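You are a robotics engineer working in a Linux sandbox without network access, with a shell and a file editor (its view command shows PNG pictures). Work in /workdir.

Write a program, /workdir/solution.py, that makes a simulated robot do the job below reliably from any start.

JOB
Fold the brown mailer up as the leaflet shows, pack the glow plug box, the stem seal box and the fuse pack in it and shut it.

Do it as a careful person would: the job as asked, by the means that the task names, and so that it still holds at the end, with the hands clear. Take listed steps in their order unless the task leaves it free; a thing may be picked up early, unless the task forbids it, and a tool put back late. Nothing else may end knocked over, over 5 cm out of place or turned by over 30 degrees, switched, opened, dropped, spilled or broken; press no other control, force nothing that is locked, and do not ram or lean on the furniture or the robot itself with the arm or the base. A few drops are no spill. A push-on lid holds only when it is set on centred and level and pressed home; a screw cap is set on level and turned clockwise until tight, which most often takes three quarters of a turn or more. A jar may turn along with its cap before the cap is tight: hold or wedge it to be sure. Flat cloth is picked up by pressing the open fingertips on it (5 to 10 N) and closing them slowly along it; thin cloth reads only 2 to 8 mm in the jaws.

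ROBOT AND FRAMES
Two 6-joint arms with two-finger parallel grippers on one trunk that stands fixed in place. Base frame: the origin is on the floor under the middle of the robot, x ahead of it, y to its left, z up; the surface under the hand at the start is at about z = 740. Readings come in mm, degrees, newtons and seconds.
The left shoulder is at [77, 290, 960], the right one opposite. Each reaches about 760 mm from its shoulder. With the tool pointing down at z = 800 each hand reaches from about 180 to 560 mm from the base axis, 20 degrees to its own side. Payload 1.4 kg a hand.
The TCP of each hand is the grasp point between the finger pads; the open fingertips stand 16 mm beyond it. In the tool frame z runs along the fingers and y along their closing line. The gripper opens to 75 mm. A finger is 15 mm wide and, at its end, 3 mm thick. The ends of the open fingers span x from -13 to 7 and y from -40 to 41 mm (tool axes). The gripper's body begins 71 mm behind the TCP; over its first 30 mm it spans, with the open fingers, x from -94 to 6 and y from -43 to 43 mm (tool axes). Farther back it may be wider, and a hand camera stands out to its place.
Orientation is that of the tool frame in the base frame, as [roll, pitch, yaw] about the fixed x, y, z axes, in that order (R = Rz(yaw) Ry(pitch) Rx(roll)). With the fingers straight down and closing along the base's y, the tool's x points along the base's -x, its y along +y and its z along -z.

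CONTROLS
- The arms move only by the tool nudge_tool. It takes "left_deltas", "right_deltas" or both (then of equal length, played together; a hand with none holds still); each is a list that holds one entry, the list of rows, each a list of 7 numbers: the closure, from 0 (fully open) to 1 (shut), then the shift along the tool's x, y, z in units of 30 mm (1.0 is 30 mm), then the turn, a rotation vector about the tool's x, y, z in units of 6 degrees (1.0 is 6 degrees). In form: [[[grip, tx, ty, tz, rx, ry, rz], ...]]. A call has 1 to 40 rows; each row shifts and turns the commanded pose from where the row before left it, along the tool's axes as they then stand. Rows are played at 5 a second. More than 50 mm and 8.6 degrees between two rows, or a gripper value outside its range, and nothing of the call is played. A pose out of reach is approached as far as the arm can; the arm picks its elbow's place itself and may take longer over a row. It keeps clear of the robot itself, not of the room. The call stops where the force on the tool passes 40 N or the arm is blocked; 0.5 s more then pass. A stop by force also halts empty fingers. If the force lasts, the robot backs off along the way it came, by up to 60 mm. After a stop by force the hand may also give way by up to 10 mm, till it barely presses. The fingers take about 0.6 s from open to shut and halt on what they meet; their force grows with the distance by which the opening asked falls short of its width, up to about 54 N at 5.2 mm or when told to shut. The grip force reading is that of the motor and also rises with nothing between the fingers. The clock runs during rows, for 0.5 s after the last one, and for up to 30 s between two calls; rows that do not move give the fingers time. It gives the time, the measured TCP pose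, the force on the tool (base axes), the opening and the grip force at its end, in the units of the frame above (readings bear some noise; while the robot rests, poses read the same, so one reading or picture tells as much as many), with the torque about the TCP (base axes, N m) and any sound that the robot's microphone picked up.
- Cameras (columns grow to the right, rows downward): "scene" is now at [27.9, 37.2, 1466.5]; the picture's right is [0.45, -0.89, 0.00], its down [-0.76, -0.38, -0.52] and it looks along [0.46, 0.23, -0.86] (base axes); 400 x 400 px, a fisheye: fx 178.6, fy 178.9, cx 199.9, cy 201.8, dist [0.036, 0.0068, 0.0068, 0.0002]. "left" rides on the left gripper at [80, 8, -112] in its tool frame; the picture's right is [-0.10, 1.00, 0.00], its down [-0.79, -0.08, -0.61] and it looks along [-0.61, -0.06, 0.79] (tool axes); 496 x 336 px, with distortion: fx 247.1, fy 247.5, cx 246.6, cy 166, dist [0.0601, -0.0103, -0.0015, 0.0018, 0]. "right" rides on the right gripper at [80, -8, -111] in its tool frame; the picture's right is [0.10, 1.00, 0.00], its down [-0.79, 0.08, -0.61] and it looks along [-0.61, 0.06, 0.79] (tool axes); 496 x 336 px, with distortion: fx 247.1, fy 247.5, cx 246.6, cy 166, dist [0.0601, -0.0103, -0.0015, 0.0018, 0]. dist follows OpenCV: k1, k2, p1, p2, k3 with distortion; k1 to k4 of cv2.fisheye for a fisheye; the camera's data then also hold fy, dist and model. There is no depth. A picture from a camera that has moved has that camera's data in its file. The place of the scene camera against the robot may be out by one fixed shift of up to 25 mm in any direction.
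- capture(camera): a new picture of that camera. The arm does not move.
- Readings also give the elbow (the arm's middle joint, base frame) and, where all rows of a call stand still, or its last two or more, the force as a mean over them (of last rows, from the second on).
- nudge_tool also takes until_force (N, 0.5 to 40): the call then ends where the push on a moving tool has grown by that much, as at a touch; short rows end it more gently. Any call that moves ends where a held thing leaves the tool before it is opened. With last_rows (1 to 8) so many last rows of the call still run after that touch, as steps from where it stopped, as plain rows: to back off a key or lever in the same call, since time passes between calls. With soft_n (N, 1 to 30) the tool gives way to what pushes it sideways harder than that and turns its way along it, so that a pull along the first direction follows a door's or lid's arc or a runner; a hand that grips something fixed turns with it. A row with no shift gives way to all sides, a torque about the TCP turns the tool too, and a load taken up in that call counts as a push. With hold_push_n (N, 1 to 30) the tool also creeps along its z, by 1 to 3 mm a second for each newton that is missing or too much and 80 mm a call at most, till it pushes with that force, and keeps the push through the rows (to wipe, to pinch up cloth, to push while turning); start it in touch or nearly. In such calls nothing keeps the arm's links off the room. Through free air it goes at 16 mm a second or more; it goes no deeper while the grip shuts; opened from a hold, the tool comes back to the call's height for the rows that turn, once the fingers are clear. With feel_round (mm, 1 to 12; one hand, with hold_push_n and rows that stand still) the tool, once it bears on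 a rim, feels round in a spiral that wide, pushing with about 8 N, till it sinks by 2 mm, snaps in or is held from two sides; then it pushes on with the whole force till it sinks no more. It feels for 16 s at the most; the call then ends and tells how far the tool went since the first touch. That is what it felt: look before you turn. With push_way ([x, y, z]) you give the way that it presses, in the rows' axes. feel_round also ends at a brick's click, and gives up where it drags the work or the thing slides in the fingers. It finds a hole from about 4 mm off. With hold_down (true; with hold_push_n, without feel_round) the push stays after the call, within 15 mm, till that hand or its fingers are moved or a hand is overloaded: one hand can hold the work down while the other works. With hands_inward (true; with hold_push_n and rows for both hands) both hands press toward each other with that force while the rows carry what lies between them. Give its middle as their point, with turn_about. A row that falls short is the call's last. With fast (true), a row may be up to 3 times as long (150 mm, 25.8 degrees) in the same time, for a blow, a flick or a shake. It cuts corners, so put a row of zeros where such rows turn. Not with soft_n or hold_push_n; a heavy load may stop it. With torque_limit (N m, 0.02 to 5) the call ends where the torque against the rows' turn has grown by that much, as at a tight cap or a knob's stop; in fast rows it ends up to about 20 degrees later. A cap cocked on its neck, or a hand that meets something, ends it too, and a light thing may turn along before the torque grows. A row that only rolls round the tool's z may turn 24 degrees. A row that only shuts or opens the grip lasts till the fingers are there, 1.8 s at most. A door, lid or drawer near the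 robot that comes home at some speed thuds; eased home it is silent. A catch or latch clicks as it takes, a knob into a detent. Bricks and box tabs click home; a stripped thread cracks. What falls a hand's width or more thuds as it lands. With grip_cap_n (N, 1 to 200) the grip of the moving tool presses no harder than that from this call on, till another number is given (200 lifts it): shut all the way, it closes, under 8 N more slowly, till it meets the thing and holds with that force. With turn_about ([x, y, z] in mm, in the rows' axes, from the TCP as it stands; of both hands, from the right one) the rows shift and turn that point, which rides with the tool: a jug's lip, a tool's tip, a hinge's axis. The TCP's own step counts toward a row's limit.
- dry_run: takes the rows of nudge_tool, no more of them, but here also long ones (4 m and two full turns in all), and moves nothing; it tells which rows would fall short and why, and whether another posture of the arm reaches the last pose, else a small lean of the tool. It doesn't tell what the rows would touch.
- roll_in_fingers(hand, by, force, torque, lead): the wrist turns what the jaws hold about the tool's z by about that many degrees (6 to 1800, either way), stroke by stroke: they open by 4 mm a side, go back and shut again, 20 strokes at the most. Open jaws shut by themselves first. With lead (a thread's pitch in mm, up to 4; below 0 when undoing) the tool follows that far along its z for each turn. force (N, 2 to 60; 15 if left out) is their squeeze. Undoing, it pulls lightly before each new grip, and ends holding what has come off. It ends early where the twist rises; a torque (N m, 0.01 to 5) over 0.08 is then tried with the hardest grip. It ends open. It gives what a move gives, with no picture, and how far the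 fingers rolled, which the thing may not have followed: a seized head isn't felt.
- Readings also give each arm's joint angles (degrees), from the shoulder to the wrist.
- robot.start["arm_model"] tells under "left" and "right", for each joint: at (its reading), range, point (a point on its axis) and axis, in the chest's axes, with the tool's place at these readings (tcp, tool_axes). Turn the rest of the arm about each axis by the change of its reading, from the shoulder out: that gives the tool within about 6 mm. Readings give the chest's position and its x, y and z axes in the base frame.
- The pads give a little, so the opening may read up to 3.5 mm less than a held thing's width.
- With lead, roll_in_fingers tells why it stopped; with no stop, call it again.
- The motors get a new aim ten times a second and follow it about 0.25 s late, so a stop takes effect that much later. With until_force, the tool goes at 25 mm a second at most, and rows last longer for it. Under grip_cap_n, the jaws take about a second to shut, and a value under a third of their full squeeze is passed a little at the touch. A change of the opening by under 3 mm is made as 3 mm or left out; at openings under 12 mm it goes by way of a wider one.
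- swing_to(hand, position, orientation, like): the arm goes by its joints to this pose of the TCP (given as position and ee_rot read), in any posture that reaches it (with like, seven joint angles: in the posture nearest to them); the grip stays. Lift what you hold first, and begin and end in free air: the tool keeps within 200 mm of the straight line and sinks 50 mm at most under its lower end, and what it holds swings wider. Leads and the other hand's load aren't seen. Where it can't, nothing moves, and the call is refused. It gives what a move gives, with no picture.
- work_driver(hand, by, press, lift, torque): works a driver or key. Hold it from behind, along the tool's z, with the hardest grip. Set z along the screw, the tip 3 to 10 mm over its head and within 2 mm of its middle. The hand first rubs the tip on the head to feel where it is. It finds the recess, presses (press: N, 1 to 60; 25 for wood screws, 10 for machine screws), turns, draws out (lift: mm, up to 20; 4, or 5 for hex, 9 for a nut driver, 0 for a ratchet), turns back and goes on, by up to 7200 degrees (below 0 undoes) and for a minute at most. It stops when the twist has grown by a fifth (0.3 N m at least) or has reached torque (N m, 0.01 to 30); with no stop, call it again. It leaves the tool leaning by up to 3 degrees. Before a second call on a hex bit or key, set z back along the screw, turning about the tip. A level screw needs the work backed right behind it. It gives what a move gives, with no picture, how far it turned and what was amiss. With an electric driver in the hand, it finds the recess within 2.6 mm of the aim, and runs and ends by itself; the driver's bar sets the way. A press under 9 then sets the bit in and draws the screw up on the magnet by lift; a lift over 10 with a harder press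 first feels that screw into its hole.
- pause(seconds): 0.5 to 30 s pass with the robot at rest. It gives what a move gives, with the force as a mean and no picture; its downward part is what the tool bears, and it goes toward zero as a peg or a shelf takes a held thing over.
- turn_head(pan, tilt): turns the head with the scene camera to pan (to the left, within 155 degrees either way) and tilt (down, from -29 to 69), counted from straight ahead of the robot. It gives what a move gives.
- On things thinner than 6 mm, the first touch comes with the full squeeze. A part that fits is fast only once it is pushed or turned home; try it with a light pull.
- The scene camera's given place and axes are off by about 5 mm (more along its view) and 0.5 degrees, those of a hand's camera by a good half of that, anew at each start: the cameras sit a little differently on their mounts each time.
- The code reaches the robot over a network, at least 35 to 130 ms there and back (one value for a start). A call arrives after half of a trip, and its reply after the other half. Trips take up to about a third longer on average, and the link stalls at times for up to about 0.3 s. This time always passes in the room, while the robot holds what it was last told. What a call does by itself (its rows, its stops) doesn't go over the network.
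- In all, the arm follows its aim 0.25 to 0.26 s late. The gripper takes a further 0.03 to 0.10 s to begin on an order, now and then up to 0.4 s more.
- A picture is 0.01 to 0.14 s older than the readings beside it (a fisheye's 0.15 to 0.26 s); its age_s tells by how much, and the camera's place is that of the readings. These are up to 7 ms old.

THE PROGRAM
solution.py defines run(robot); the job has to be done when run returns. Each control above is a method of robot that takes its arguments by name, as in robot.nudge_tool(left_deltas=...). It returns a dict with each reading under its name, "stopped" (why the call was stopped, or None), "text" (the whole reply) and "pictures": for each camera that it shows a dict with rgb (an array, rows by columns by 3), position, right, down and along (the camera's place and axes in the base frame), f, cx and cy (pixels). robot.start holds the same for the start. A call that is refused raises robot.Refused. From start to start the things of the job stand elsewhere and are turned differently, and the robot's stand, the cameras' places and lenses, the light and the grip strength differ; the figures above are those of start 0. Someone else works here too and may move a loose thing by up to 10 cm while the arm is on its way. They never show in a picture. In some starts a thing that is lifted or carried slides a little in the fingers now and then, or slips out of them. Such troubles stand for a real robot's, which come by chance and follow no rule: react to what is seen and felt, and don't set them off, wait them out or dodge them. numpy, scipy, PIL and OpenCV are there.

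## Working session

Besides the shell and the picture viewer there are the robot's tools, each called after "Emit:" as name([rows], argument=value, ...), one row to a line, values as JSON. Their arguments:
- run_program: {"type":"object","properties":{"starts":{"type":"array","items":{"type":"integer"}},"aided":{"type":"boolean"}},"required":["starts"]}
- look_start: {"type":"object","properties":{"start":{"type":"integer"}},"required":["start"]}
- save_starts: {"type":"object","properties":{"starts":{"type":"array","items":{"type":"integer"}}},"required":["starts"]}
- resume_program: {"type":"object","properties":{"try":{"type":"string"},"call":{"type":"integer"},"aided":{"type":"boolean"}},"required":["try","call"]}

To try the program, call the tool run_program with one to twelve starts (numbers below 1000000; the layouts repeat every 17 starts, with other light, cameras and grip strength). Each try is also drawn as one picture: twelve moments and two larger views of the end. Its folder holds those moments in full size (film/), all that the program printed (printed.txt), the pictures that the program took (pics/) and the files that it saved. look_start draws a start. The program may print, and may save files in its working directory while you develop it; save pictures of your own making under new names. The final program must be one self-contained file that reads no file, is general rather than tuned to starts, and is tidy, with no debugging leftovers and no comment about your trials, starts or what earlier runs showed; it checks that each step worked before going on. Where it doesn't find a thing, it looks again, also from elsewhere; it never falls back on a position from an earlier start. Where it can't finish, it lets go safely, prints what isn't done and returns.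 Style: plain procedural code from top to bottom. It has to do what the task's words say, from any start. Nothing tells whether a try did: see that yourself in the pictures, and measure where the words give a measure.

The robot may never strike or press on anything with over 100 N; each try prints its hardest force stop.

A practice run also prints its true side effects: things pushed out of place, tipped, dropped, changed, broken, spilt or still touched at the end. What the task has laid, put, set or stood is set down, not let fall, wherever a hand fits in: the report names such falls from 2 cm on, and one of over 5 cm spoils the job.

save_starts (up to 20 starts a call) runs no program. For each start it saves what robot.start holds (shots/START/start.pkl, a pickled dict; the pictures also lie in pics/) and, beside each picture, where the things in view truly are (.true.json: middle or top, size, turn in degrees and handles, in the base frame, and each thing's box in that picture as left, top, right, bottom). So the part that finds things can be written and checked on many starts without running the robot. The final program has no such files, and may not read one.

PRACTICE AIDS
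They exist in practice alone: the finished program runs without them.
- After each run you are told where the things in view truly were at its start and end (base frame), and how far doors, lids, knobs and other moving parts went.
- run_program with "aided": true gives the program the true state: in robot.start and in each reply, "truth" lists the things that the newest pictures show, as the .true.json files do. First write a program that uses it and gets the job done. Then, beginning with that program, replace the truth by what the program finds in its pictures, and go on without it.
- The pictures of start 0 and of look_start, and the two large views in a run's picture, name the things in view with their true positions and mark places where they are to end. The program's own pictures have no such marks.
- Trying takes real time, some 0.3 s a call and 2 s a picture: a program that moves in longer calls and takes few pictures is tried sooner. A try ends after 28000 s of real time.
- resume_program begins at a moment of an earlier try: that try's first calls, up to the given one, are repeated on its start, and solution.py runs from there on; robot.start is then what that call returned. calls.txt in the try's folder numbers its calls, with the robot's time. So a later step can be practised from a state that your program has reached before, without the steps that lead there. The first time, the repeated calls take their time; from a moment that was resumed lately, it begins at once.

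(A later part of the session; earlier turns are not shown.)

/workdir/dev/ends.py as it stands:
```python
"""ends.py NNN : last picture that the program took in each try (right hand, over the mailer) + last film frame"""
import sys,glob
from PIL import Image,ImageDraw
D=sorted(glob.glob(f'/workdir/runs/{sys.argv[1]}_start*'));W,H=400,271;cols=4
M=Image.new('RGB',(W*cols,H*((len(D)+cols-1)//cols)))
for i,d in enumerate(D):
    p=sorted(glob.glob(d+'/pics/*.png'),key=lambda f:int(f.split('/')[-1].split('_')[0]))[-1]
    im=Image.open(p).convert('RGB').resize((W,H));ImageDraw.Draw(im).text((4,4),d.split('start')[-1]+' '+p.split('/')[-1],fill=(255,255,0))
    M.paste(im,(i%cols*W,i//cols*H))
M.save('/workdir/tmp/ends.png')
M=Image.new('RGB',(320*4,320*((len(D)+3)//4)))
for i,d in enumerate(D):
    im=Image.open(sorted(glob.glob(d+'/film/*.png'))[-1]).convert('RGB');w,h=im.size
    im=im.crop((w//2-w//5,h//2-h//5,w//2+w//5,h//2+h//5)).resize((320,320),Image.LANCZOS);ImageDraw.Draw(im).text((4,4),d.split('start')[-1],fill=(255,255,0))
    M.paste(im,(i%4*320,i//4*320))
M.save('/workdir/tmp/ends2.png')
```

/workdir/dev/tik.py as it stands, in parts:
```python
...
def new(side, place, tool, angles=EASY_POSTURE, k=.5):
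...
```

View /workdir/tmp/f.png

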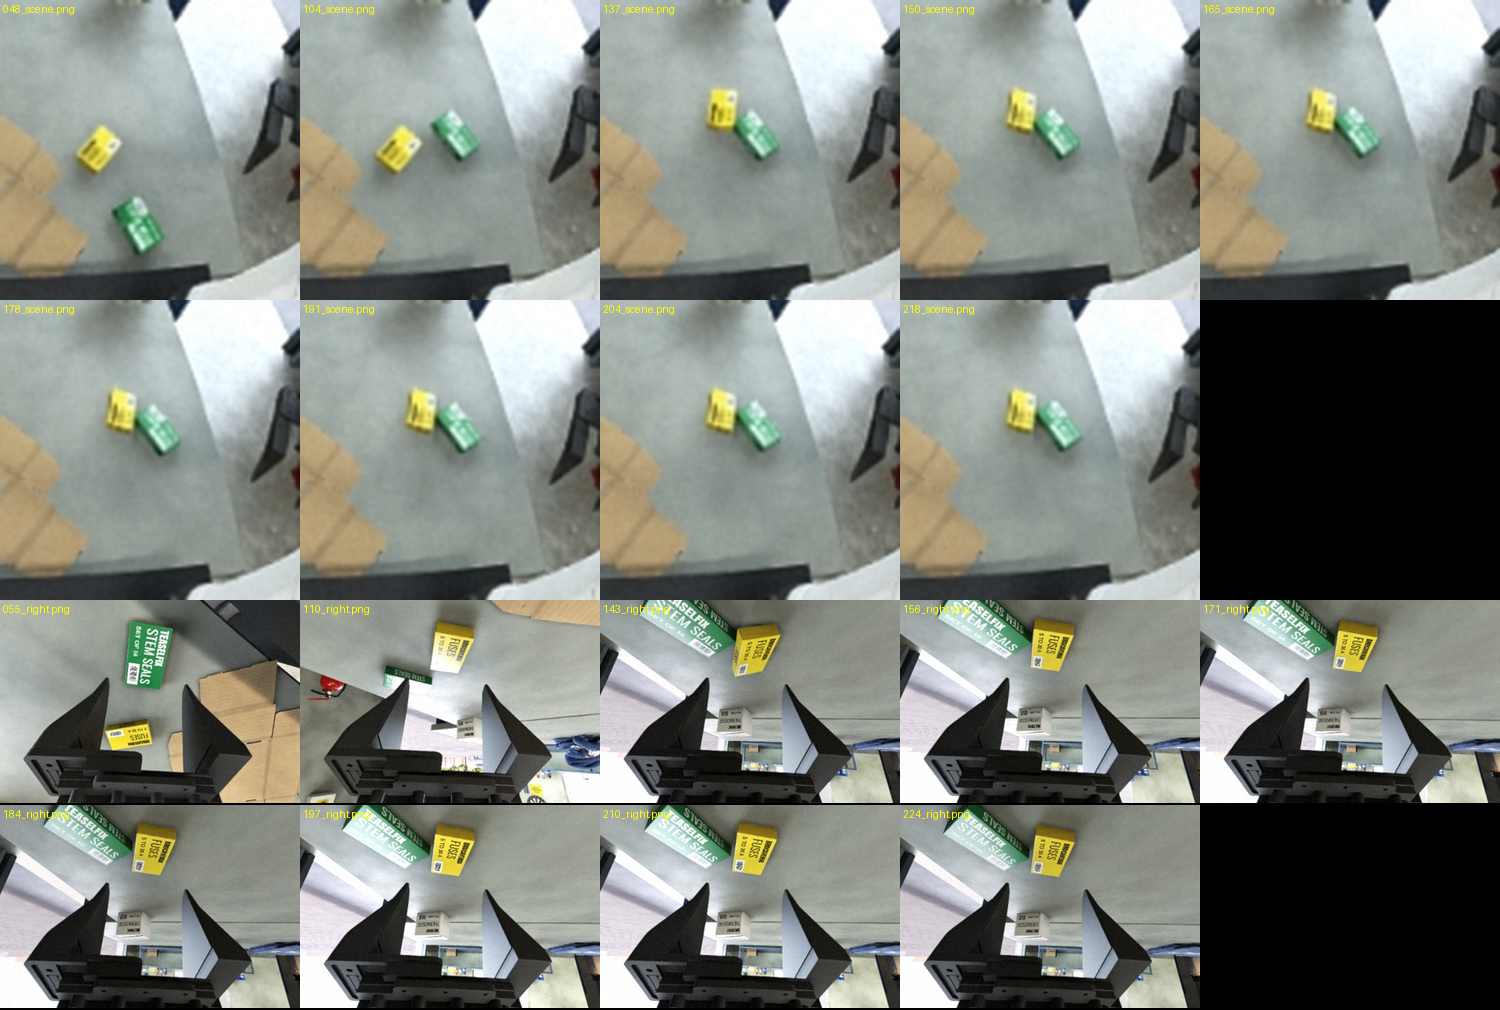

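```bash
cd /workdir && cmp solution.py bak/final_078.py && echo same && python3 dev/ends.py 078 && ls runs/078_start867007 runs/078_start867007/pics | head -80 && cat runs/078_start867007/printed.txt
```

```text
same
runs/078_start867007:
calls.txt
film
film.png
pics
printed.txt
solution.py

runs/078_start867007/pics:
000_left.json
000_left.png
000_right.json
000_right.png
000_scene.json
000_scene.png
003_scene.json
003_scene.png
004_scene.json
004_scene.png
006_left.json
006_left.png
009_left.json
009_left.png
011_left.json
011_left.png
014_left.json
014_left.png
016_left.json
016_left.png
018_left.json
018_left.png
021_left.json
021_left.png
023_left.json
023_left.png
027_right.json
027_right.png
030_right.json
030_right.png
032_right.json
032_right.png
035_right.json
035_right.png
037_right.json
037_right.png
039_right.json
039_right.png
042_right.json
042_right.png
044_right.json
044_right.png
047_scene.json
047_scene.png
048_scene.json
048_scene.png
049_scene.json
049_scene.png
050_scene.json
050_scene.png
051_scene.json
051_scene.png
055_right.json
055_right.png
081_scene.json
081_scene.png
082_scene.json
082_scene.png
083_scene.json
083_scene.png
084_scene.json
084_scene.png
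088_right.json
088_right.png
137_scene.json
137_scene.png
138_scene.json
138_scene.png
139_scene.json
139_scene.png
140_scene.json
Stopped: a hand cannot reach far enough. Not done: pack the cartons, fold the flaps of the lid, shut the lid.
```

```bash
cd /workdir && cat src/35_carry.py src/37_room.py
```

```text
# ---------------------------------------------------------------- carrying cartons

GENTLE = 11.0
# Each carton's place in the box frame (X, Y, turn), the level that it rests on, and the hand's tilt and lean there.
BERTHS = {"stem seal box": ((-26, 0, 90), 3, 30, 0), "fuse pack": ((37, 0, 90), 3, 30, 0),
          "glow plug box": ((6, 7, 0), 20, 15, 14)}


def where_is(name):
    return search(lambda view: find_carton(view, name), name)


def hand_for(place):
    return -1 if place[1] > 0 else 1


def at_carton(place, grip, height, opening, back=0.0):
    """A waypoint with the fingers astride a carton. A grip is a tilt and a lean of the hand."""
    tilt, lean = grip
    heading = rot(place[2] * Z)
    tool = heading @ rot(lean * X) @ rot(-tilt * Y) @ aim(-Z, X)
    return in_room(vec(place[0], place[1], TABLE + height) + heading @ (4 * X) - back * tool[:, 2], tool, opening)


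def grip_room(side, place, grip):
    return min(joint_room(side, at_carton(place, grip, height, 0, back))
               for height, back in [(5, 0), (15, 70), (110, 40)])


def handier_way(side, place, grip):
    """A carton's place, counted half a turn round if the hand reaches it more easily so."""
    return max((place, place + 180 * Z), key=lambda way: grip_room(side, way, grip))


def hard_to_pack(name, place):
    side, grip = hand_for(place), (BERTHS[name][2], 0)
    return grip_room(side, handier_way(side, place, grip), grip) < 7


def holds(side, name):
    return abs(opening_of(side) - CARTONS[name][1]) < 5


def pick_up(side, name, place, grip):
    """Look at a carton from close by, take it by its long sides and lift it. Tells whether it is held."""
    travel({side: at_carton(place, grip, 110, 75, 40)})
    move({side: at_carton(place, grip, 15, 75, 70)}, step=20, rest=2)
    place, explained, covered = fit_carton(take_view(side), name, place, (-10, 0, 10))
    note("carton", name, place, round(explained, 2), round(covered, 2), (truth(name) or {}).get("centre"), (truth(name) or {}).get("yaw"))  #dev
    if explained > 0.15 and covered > 0.8:
        width, slope = CARTONS[name][1], abs(sin(grip[1]))
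        move({side: [at_carton(place, grip, 40, 75, 10), at_carton(place, grip, 15 + 38 * slope, 75)]}, step=12, rest=1)
        bear_down(side, 8, 24)
        level = tip_of(side)[2] - 38 * slope
        if level < 11:
            move({side: at_carton(place, grip, level + 2.5 + width / 2 * slope, width + 10)}, rest=2)
            set_jaws(side, 0, 6, grip_cap_n=GENTLE)
            move({side: shifted(side, 14 * Z)}, step=7, rest=1)
            note("held", opening_of(side), level)  #dev
            if holds(side, name):
                return True
            move({side: shifted(side, -14 * Z)}, step=7)
            set_jaws(side, 75, grip_cap_n=200)
    move({side: shifted(side, 70 * Z)}, step=20)
    return False


def set_down(side, name, place, grip, level, way):
    """Carry the held carton along waypoints to a place and set it down there. Tells whether it got there."""
    for waypoint in way:
        if holds(side, name):
            move({side: waypoint}, step=20, turn=6, rest=1)
    arrived = holds(side, name)
    if arrived:
        move({side: at_carton(place, grip, level + 18 + 20 * abs(sin(grip[1])), 0)}, step=12, rest=1)
        bear_down(side, 8, 26)
        note("set", tip_of(side), opening_of(side), truth(name))  #dev
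    set_jaws(side, CARTONS[name][1] + 10, 4, grip_cap_n=200)
    move({side: shifted(side, max(10, 115 - tip_of(side)[2]) * Z)}, step=20)
    return arrived


def turning_way(side, place, grip, height):
    """Waypoints that take the held carton level to a place, well ahead of the trunk and turned as the wrist allows."""
    tip, tool, _, _ = now["goal"][side]
    last_tip, last_tool, _, _ = at_carton(place, grip, height, 0)
    turn = turn_of(last_tool @ tool.T)[2]

    def station(share, whole, least_x):
        x, y, _ = tip + share * (last_tip - tip)
        return in_room((max(x, least_x), y, last_tip[2]), rot(share * whole * Z) @ tool, 0)

    stops = [(0, 0), *((share, 370) for share in np.linspace(0, 1, 5)), (1, 0)]
    ways = [[station(share, whole, least_x) for share, least_x in stops]
            for whole in (turn, turn - np.copysign(360, turn))]
    return max(ways, key=lambda way: min(joint_room(side, waypoint) for waypoint in way))


# ---------------------------------------------------------------- making room and placing the blank

# The strips of the table over which the mailer and the hands pass low: least x, greatest x, half width.
BUSY = [(230, 560, 280), (340, 430, 375), (230, 700, 185)]


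def bare_table(view, cartons):
    """The cells of the table on which nothing stands but the blank and the cartons."""
    warm, purple, light = (on_table(view, channel) for channel in colours(view["picture"]))
    blank = footprint(BLANK, now["box"])
    known = grown(blank, 20) | grown(np.any([carton_cells(*carton) for carton in cartons.items()], 0), 32)
    ring = grown(known, 30) & ~known & (GROUND[..., 0] > 300)
    tint = np.hypot(warm - np.median(warm[ring]), purple - np.median(purple[ring]))
    slope = np.hypot(*np.gradient(cv2.GaussianBlur(np.log(light + 1), (0, 0), 1)))
    smooth = grown(grown(known | (slope < 0.035) & (tint < 0.06), -40), 40)
    patches = cv2.connectedComponents(np.uint8(smooth))[1]
    return patches == np.median(patches[blank])


def plan_route(bare):
    """Places and turns that lead the blank to the workplace, clear of what stands on the table."""
    x, y = GROUND[..., 0], GROUND[..., 1]
    blocked = ~bare & ((x > 330) | (np.abs(y) > 400)) | (x < 150)
    coarse, turns = np.s_[84:140:5, 100:251:5], WORKPLACE[2] + np.arange(0, 360, 10)
    places = GROUND[coarse][..., :2]
    aside = np.linalg.norm(places - WORKPLACE[:2], axis=-1)
    tolls = np.dstack([1 + aside / 300 + 3000 * share_under(blocked, BLANK, turn, 20)[coarse] for turn in turns])
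    costs = np.full(tolls.shape, np.inf)
    costs[(*np.unravel_index(aside.argmin(), aside.shape), 0)] = 0
    for _ in range(80):
        costs = np.minimum(costs, minimum_filter(costs, 3, mode=["nearest", "nearest", "wrap"]) + tolls)

    def cost(cell):
        inside = 0 <= cell[0] < costs.shape[0] and 0 <= cell[1] < costs.shape[1]
        return costs[cell[0], cell[1], cell[2] % len(turns)] if inside else np.inf

    cell = np.int32(np.round(np.r_[np.clip((now["box"][:2] - places[0, 0]) / 20, 0, vec(*aside.shape) - 1),
                                   (now["box"][2] - turns[0]) / 10]))
    cells = [cell]
    while cost(cells[-1]) > 0:
        cells.append(min((cells[-1] + way - 1 for way in np.ndindex(3, 3, 3)), key=cost))
    route = np.array(cells) * (20, 20, 10) + (*places[0, 0], turns[0])
    whole_turns = route[-1, 2] - WORKPLACE[2]
    now["box"][2] -= whole_turns
    return route - whole_turns * Z


def free_spots(name, side, cartons, forbidden):
    """Places on a hand's side where a carton has room round it for the fingers, the handiest first."""
    length, width = CARTONS[name][:2]
    others = np.any([carton_cells(*carton) for carton in cartons.items() if carton[0] != name], 0)
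    spots = []
    for turn in (0, -30, 30, -60, 60, 90):
        free = share_under(forbidden, [oblong(length, width)], turn, 12) < 0.002
        free &= share_under(others, [oblong(length + 50, 150)], turn) < 0.002
        free &= (-side * GROUND[..., 1] > 0) & (np.abs(GROUND[..., 1]) < 480) & (GROUND[..., 0] > 280)
        spots += [vec(x, y, turn) for x, y, _ in GROUND[::5, ::5][free[::5, ::5]]]
    return sorted(spots, key=lambda spot: np.hypot(spot[0] - 470, 1.5 * (abs(spot[1]) - 380)) + abs(spot[2]))


def park(name, cartons, forbidden):
    """Carry a carton to a free spot from which it can be packed. Tells whether there was such a spot."""
    place, side = cartons[name], hand_for(cartons[name])
    rooms = {(tilt, lean): grip_room(side, handier_way(side, place, (tilt, lean)), (tilt, lean))
             for tilt in (-12, 0, 15, 30, 45, 55) for lean in (0, -6, 6, -11, 11)}
    grips = sorted((grip for grip in rooms if rooms[grip] > 3),
                   key=lambda grip: abs(grip[1]) / 2 + abs(grip[0] - 25) / 15 - min(rooms[grip], 16))
    spots = free_spots(name, side, cartons, forbidden)[:150]
    for margin, grip in [(margin, grip) for margin in (10, 3) for grip in grips[:3]]:
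        for spot in spots:
            nearby = [spot + margin * vec(*off) for off in [(2, -side, 0.8), (-1.5, 0, -0.8)]]
            if grip_room(side, spot, grip) > margin and all(
                    grip_room(side, near, (BERTHS[name][2], 0)) > margin for near in nearby):
                note("park", name, place, spot, grip, round(rooms[grip]))  #dev
                if pick_up(side, name, handier_way(side, place, grip), grip):
                    set_down(side, name, spot, grip, 0, turning_way(side, spot, grip, 45))
                travel({side: parked(side)})
                return True
    return False


def make_room(names):
    """Move the cartons that lie in the way or awkward to reach. Returns the blank's route to the workplace."""
    for _ in range(9):
        cartons = {name: where_is(name) for name in names}
        bare = bare_table(locate({}), cartons)
        route = plan_route(bare)
        busy = grown(np.any([footprint(BLANK, place) for place in [now["box"], *route]], 0), 12)
        for nearest, farthest, half_width in BUSY:
            busy |= (GROUND[..., 0] > nearest) & (GROUND[..., 0] < farthest) & (np.abs(GROUND[..., 1]) < half_width)
        DEV["plan"] = cartons, bare, route, busy  #dev
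        for name, place in sorted(cartons.items(), key=lambda carton: -abs(carton[1][1])):
            in_the_way = (busy & carton_cells(name, place)).sum() > 3
            if (in_the_way or hard_to_pack(name, place)) and park(name, cartons, busy | ~bare):
                break
        else:
            return route
    raise GiveUp("the cartons could not be moved out of the way")


def drag_spots(middle):
    """For each hand a point in the box frame at which to press on the mailer."""
    if now["folds"]:
        return {side: vec(side * 215, 0, 3) for side in HANDS}
    cells, spots = GROUND[grown(footprint(BLANK, middle), -24)], {}
    for side in HANDS:
        nearest = cells[np.linalg.norm((cells[:, :2] - (385, 0.7 * middle[1] - side * 125)) * (1, 2), axis=1).argmin()]
        spots[side] = vec(*(nearest - middle)[:2], 3) @ rot(middle[2] * Z)
    return spots


def drag_stroke(target):
    """Press a fingertip of each hand on the mailer and slide it to another place and turn, or till a finger sticks."""
    first = now["box"].copy()
    spots = drag_spots((first + target) / 2)

    def pressed(side, box, height, push):
        tip = vec(box[0], box[1], TABLE + height) + rot(box[2] * Z) @ spots[side]
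        ahead, inward = np.interp(tip[0], (400, 520), (0.1, 0.45)), np.interp(side * tip[1], (-50, 100), (0.15, 0.4))
        return tip, aim((ahead, side * inward, -1), X), 0, vec(*push)

    move({side: [pressed(side, first, 60, (0, 0, 0)), pressed(side, first, 10, (0, 0, 0))] for side in HANDS}, step=40)
    stations, heights = [first, first, *np.linspace(first, target, 6)], {side: 0.0 for side in HANDS}
    for last, reached in zip(stations, stations[1:]):
        ways = {side: pressed(side, reached, 0, Z)[0] - pressed(side, last, 0, Z)[0] for side in HANDS}
        move({side: pressed(side, reached, heights[side], 5 * way / (np.linalg.norm(way) + 0.1) - 10 * Z)
              for side, way in ways.items()}, step=8, rest=1)
        if max(np.hypot(*lag_of(side)[:2]) for side in HANDS) > 18:
            break
        for side in HANDS:
            heights[side] -= np.clip((12 + push_of(side)[2]) / 5, -3, 3)
    move({side: [pressed(side, reached, 0, (0, 0, -3)), pressed(side, reached, 60, (0, 0, 0)), parked(side)]
          for side in HANDS}, step=40, rest=2)
    now["box"] = reached.copy()
    locate({})


def slide_mailer(route):
    """Drag the mailer along places and turns, stroke by stroke, till it is at the last of them."""
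    def strokes_to(place):
        miss = place - now["box"]
        return max(np.hypot(*miss[:2]) / 115, abs(miss[2]) / 33, 1e-6)

    for _ in range(16):
        miss = route[-1] - now["box"]
        if np.hypot(*miss[:2]) < 12 and abs(miss[2]) < 3:
            return
        while len(route) > 1 and strokes_to(route[1]) <= max(1, strokes_to(route[0])):
            route = route[1:]
        drag_stroke(now["box"] + (route[0] - now["box"]) / max(1, strokes_to(route[0])))
    raise GiveUp("the mailer could not be slid to where the hands can fold it")


def lay_blank_ready():
    """Find the blank, clear the cartons out of its way and slide it to where both hands can work on it."""
    turn_head()
    move({side: parked(side) for side in HANDS}, step=45, rest=2)
    now["box"] = search(find_blank, "flat mailer")
    survey()
    slide_mailer(make_room(CARTONS))
    survey()
```

View /workdir/tmp/ends2.png

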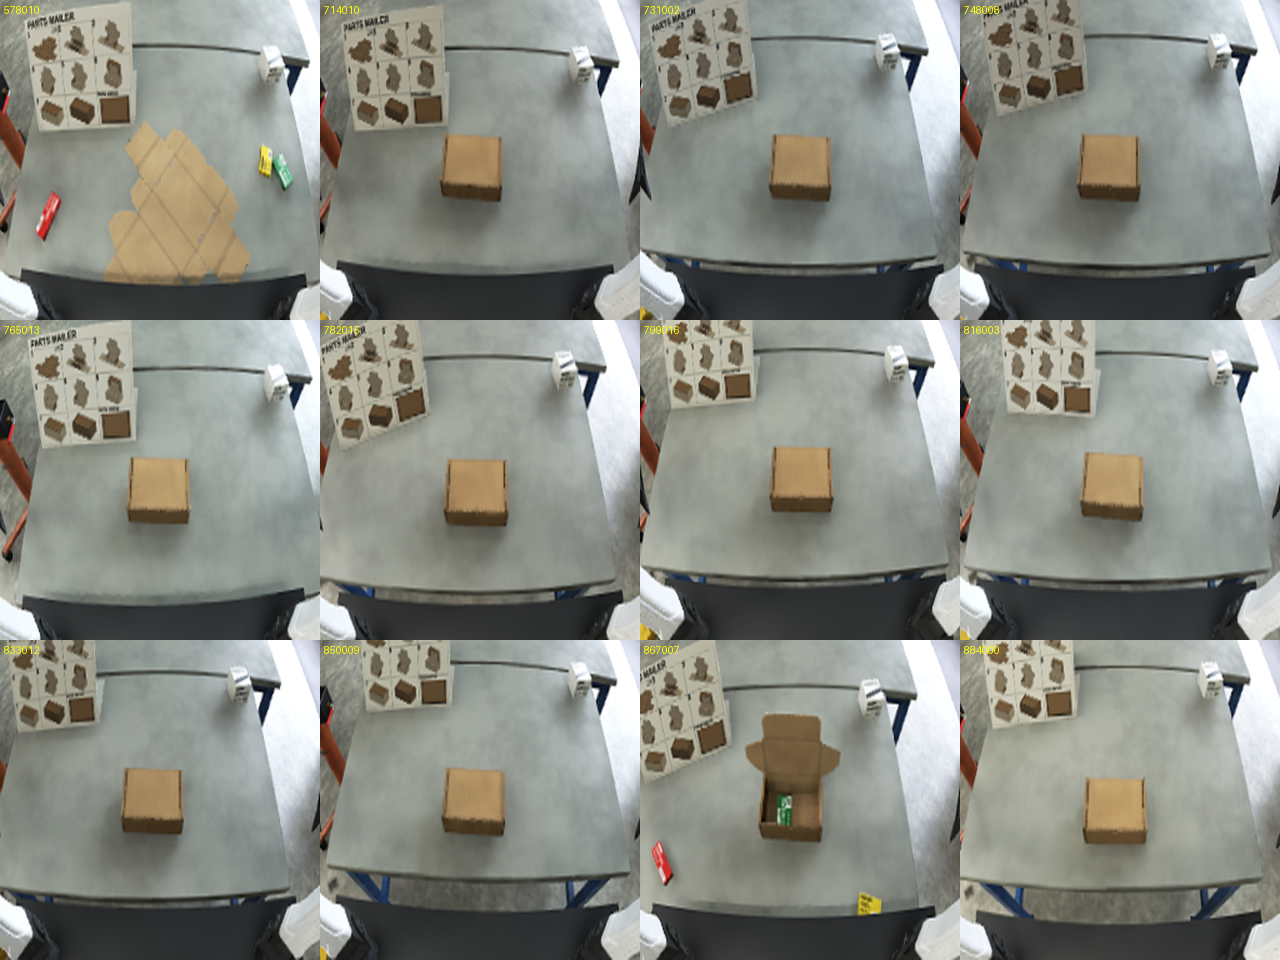

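View /workdir/runs/078_start867007/film.png

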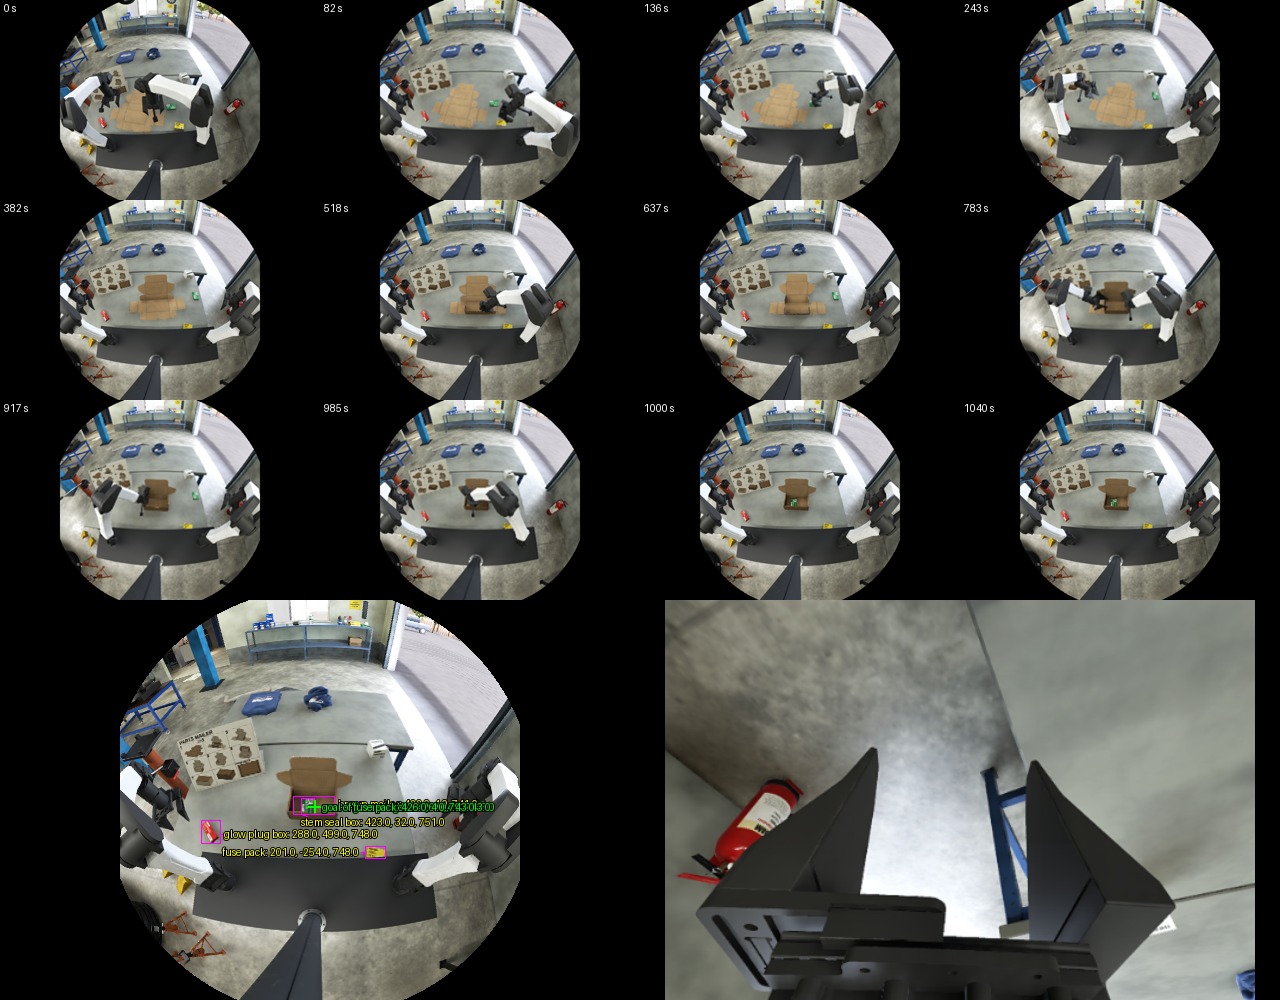

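```bash
cd /workdir && cat src/60_pack.py src/25_cartons.py src/90_run.py
```

```text
# ---------------------------------------------------------------- packing

def berth_of(name, side):
    """A carton's place in the mailer, turned so that the wrist stays on its own side."""
    x, y, turn = BERTHS[name][0]
    origin, axes = box_frame()
    return vec(*(origin + axes @ (x, y, 0))[:2], now["box"][2] + (turn or 90 + 90 * side))


def in_mailer(place):
    return np.all(np.abs(to_box(vec(*place[:2], TABLE))[:2]) < (90, 75))


def put_in(name, place):
    """Take a carton from the table and set it down in the mailer. Tells whether it is seen lying there."""
    _, level, tilt, lean = BERTHS[name]
    side, grip = hand_for(place), (tilt, 0)
    berth = berth_of(name, side)
    outside = berth + box_frame()[1] @ (side * 240, -15, 0)
    done = False
    if pick_up(side, name, handier_way(side, place, grip), grip):
        way, grip = turning_way(side, outside, grip, 45), (tilt, -side * lean)
        way += [at_carton(stop, grip, 108, 0) for stop in (outside, berth)]
        if set_down(side, name, berth, grip, level, way):
            done = lies_at(take_view(side), name, berth, level)
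            move({side: at_carton(outside, grip, 130, 75)}, step=25)
    travel({side: parked(side)})
    return done


def pack_cartons():
    waiting = list(BERTHS)
    for _ in range(10):
        keep_in_place()
        place = where_is(waiting[0])
        if not in_mailer(place) and hard_to_pack(waiting[0], place):
            make_room(waiting)
            place = where_is(waiting[0])
        if in_mailer(place) or put_in(waiting[0], place):
            waiting.pop(0)
        else: note("RETRY pack")  #dev
        if not waiting:
            return
    raise GiveUp(f"the {waiting[0]} could not be put in")


# ---------------------------------------------------------------- finding the cartons

THICK = 17.0
# Length, width, and the colour's direction and least full strength in the plane of warmth and purpleness.
CARTONS = {"stem seal box": (85, 54, -104, 0.12), "fuse pack": (76, 46, -35, 0.15),
           "glow plug box": (115, 42, 45, 0.19)}


def oblong(length, width):
    return mirrored([(length / 2, -width / 2), (length / 2, width / 2)])


def carton_cells(name, place):
    return footprint([oblong(*CARTONS[name][:2])], place)


def carton_corners(name, place, level=0.0):
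    """The eight corners of a carton that lies flat at x, y and a turn, so high over the table."""
    corners = np.array([(x, y, z) for z in (0, THICK) for x, y in oblong(*CARTONS[name][:2])])
    return corners @ rot(place[2] * Z).T + (place[0], place[1], TABLE + level)


def carton_colour(picture, name):
    """How much each pixel has a carton's colour, from 0 to 1; which pixels are grey; their brightness."""
    warm, purple, light = colours(picture)
    grey = (np.hypot(warm, purple) < 0.12) & (light > 120)
    warm, purple = warm - np.median(warm[grey]), purple - np.median(purple[grey])
    direction, strength = CARTONS[name][2:]
    along = warm * cos(direction) + purple * sin(direction)
    same_hue = (along > 0.9 * np.hypot(warm, purple)) & (light > 40)
    return np.clip(1.8 * along / strength - 0.8, 0, 1) * same_hue, grey, light


def fit_carton(view, name, guess, turns):
    """The place near a guess where a carton's outline covers most of its colour and least of the table.

    Returns the place, the share of the outline that this explains, and the share of the colour that it covers.
    """
    picture, camera = view["picture"], true_camera(view, now["calibration"])
    own, grey, light = carton_colour(picture, name)
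    corners = project(picture, camera, carton_corners(name, guess))
    size = np.ptp(corners, axis=0).max()
    left, top = np.int32(np.maximum(corners.mean(0) - size, 0))
    right, bottom = np.int32(np.maximum(corners.mean(0) + size, 0))
    window = np.s_[top:bottom + 1, left:right + 1]
    if own[window].sum() < 10 or not grey[window].any():
        return guess, 0.0, 0.0
    shade = light[window] / np.median(light[window][grey[window]])
    evidence = own[window] - (1 - own[window]) * np.interp(shade, (0.3, 0.5, 1.15, 1.4), (0, 1, 1, 0))
    zoom = 160 / size
    evidence, own = (cv2.resize(np.float32(image), None, fx=zoom, fy=zoom) for image in (evidence, own[window]))

    def covered(place):
        pixels = (project(picture, camera, carton_corners(name, place)) - (left, top) + 0.5) * zoom - 0.5
        outline = cv2.convexHull(np.int32(np.clip(pixels, -999, 999) * 16))
        return cv2.fillConvexPoly(np.zeros(own.shape, np.uint8), outline, 1, shift=4)

    def gain(place):
        return cv2.sumElems(evidence * covered(place))[0]

    best = max((guess + vec(0, 0, turn) for turn in turns), key=gain)
    best = climb(gain, best, (12, 8, 8, 4, 4, 2, 2, 1, 1, 0.5))
    inside = covered(best)
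    return best, gain(best) / max(1, inside.sum()), np.sum(own * inside) / own.sum()


def find_carton(view, name):
    """A carton's place from the patches of its colour within reach on the table; None if none fits."""
    own = on_table(view, carton_colour(view["picture"], name)[0], 12)
    patches = cv2.morphologyEx(np.uint8(own > 0.5), cv2.MORPH_CLOSE, np.ones((5, 5)))
    count, labels = cv2.connectedComponents(patches)
    best = (0.3, None)
    for label in range(1, count):
        spots = GROUND[labels == label]
        x, y, _ = spots.mean(0)
        if 0.35 < len(spots) * CELL ** 2 / np.prod(CARTONS[name][:2]) < 2.5 and 160 < x < 800 and abs(y) < 640:
            place, explained, covered = fit_carton(view, name, vec(x, y, 0), range(0, 180, 12))
            note("  cand", name, place, round(explained, 2), round(covered, 2)) if DEV.get("cand") else 0  #dev
            if explained * covered > best[0]:
                best = explained * covered, place
    return best[1]


def lies_at(view, name, place, level):
    """Whether a view shows a carton's colour where its top would be at a place."""
    own = carton_colour(view["picture"], name)[0]
    top = project(view["picture"], true_camera(view, now["calibration"]), carton_corners(name, place, level)[4:])
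    face = cv2.fillPoly(np.zeros(own.shape, np.uint8), [np.int32(top)], 1)
    return np.sum(own * face) > 0.2 * face.sum() + 20


# ---------------------------------------------------------------- the job

STEPS = {
    "lay the flat mailer ready": lay_blank_ready,
    "raise the back wall": fold_back_wall,
    "raise the front wall": fold_front_wall,
    "fold the ears in": fold_ears,
    "lock the right side": lock_right_side,
    "lock the left side": lock_left_side,
    "pack the cartons": pack_cartons,
    "fold the flaps of the lid": fold_lid_flaps,
    "shut the lid": shut_lid,
}


def let_go_safely(side):
    """Set down a carton if the hand has one, open the fingers and draw them clear."""
    take_stock(side)
    if now["goal"][side][2] == 0 and opening_of(side) > 30:
        bear_down(side, 8, 130)
    set_jaws(side, min(opening_of(side) + 20, 75), grip_cap_n=200)
    with suppress(GiveUp):
        if tip_of(side)[2] < 200:
            move({side: backed_off(side, 70)}, step=15)
        move({side: shifted(side, (side * 60, 0, 20))}, step=20)
    travel({side: parked(side)})


def run(robot):
    begin(robot)
    undone = list(STEPS)
    try:
        while undone:
            STEPS[undone[0]]()
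            undone.pop(0)
        print("The mailer is folded, packed and shut.")
    except (GiveUp, robot.Refused) as reason:
        for side in HANDS:
            with suppress(GiveUp, robot.Refused):
                let_go_safely(side)
        print(f"Stopped: {reason}. Not done: {', '.join(undone)}.")
```

```bash
cd /workdir && ls runs/078_start867007/pics | grep scene.png | tr '\n' ' '; python3 - <<'E'
from PIL import Image, ImageDraw
import glob,re
fs=sorted(glob.glob('runs/078_start867007/pics/*_scene.png'))
fs=[f for f in fs][:30]
W=6
ims=[]
for f in fs:
    im=Image.open(f).convert('RGB').crop((80,130,320,290)).resize((480,320),Image.LANCZOS).resize((300,200))
    ImageDraw.Draw(im).text((2,2),f.split('/')[-1][:3],fill='yellow')
    ims.append(im)
sheet=Image.new('RGB',(300*5,200*((len(ims)+4)//5)))
for i,im in enumerate(ims): sheet.paste(im,(300*(i%5),200*(i//5)))
sheet.save('tmp/s867.png')
E
```

```text
000_scene.png 003_scene.png 004_scene.png 047_scene.png 048_scene.png 049_scene.png 050_scene.png 051_scene.png 081_scene.png 082_scene.png 083_scene.png 084_scene.png 137_scene.png 138_scene.png 139_scene.png 140_scene.png 151_scene.png 162_scene.png 173_scene.png 174_scene.png 213_scene.png 233_scene.png 235_scene.png 250_scene.png 260_scene.png 290_scene.png 295_scene.png 306_scene.png 321_scene.png 326_scene.png 336_scene.png 351_scene.png 356_scene.png 373_scene.png 378_scene.png 432_scene.png 437_scene.png 494_scene.png 495_scene.png 496_scene.png 545_scene.png 546_scene.png 547_scene.png 548_scene.png 549_scene.png 550_scene.png 
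```

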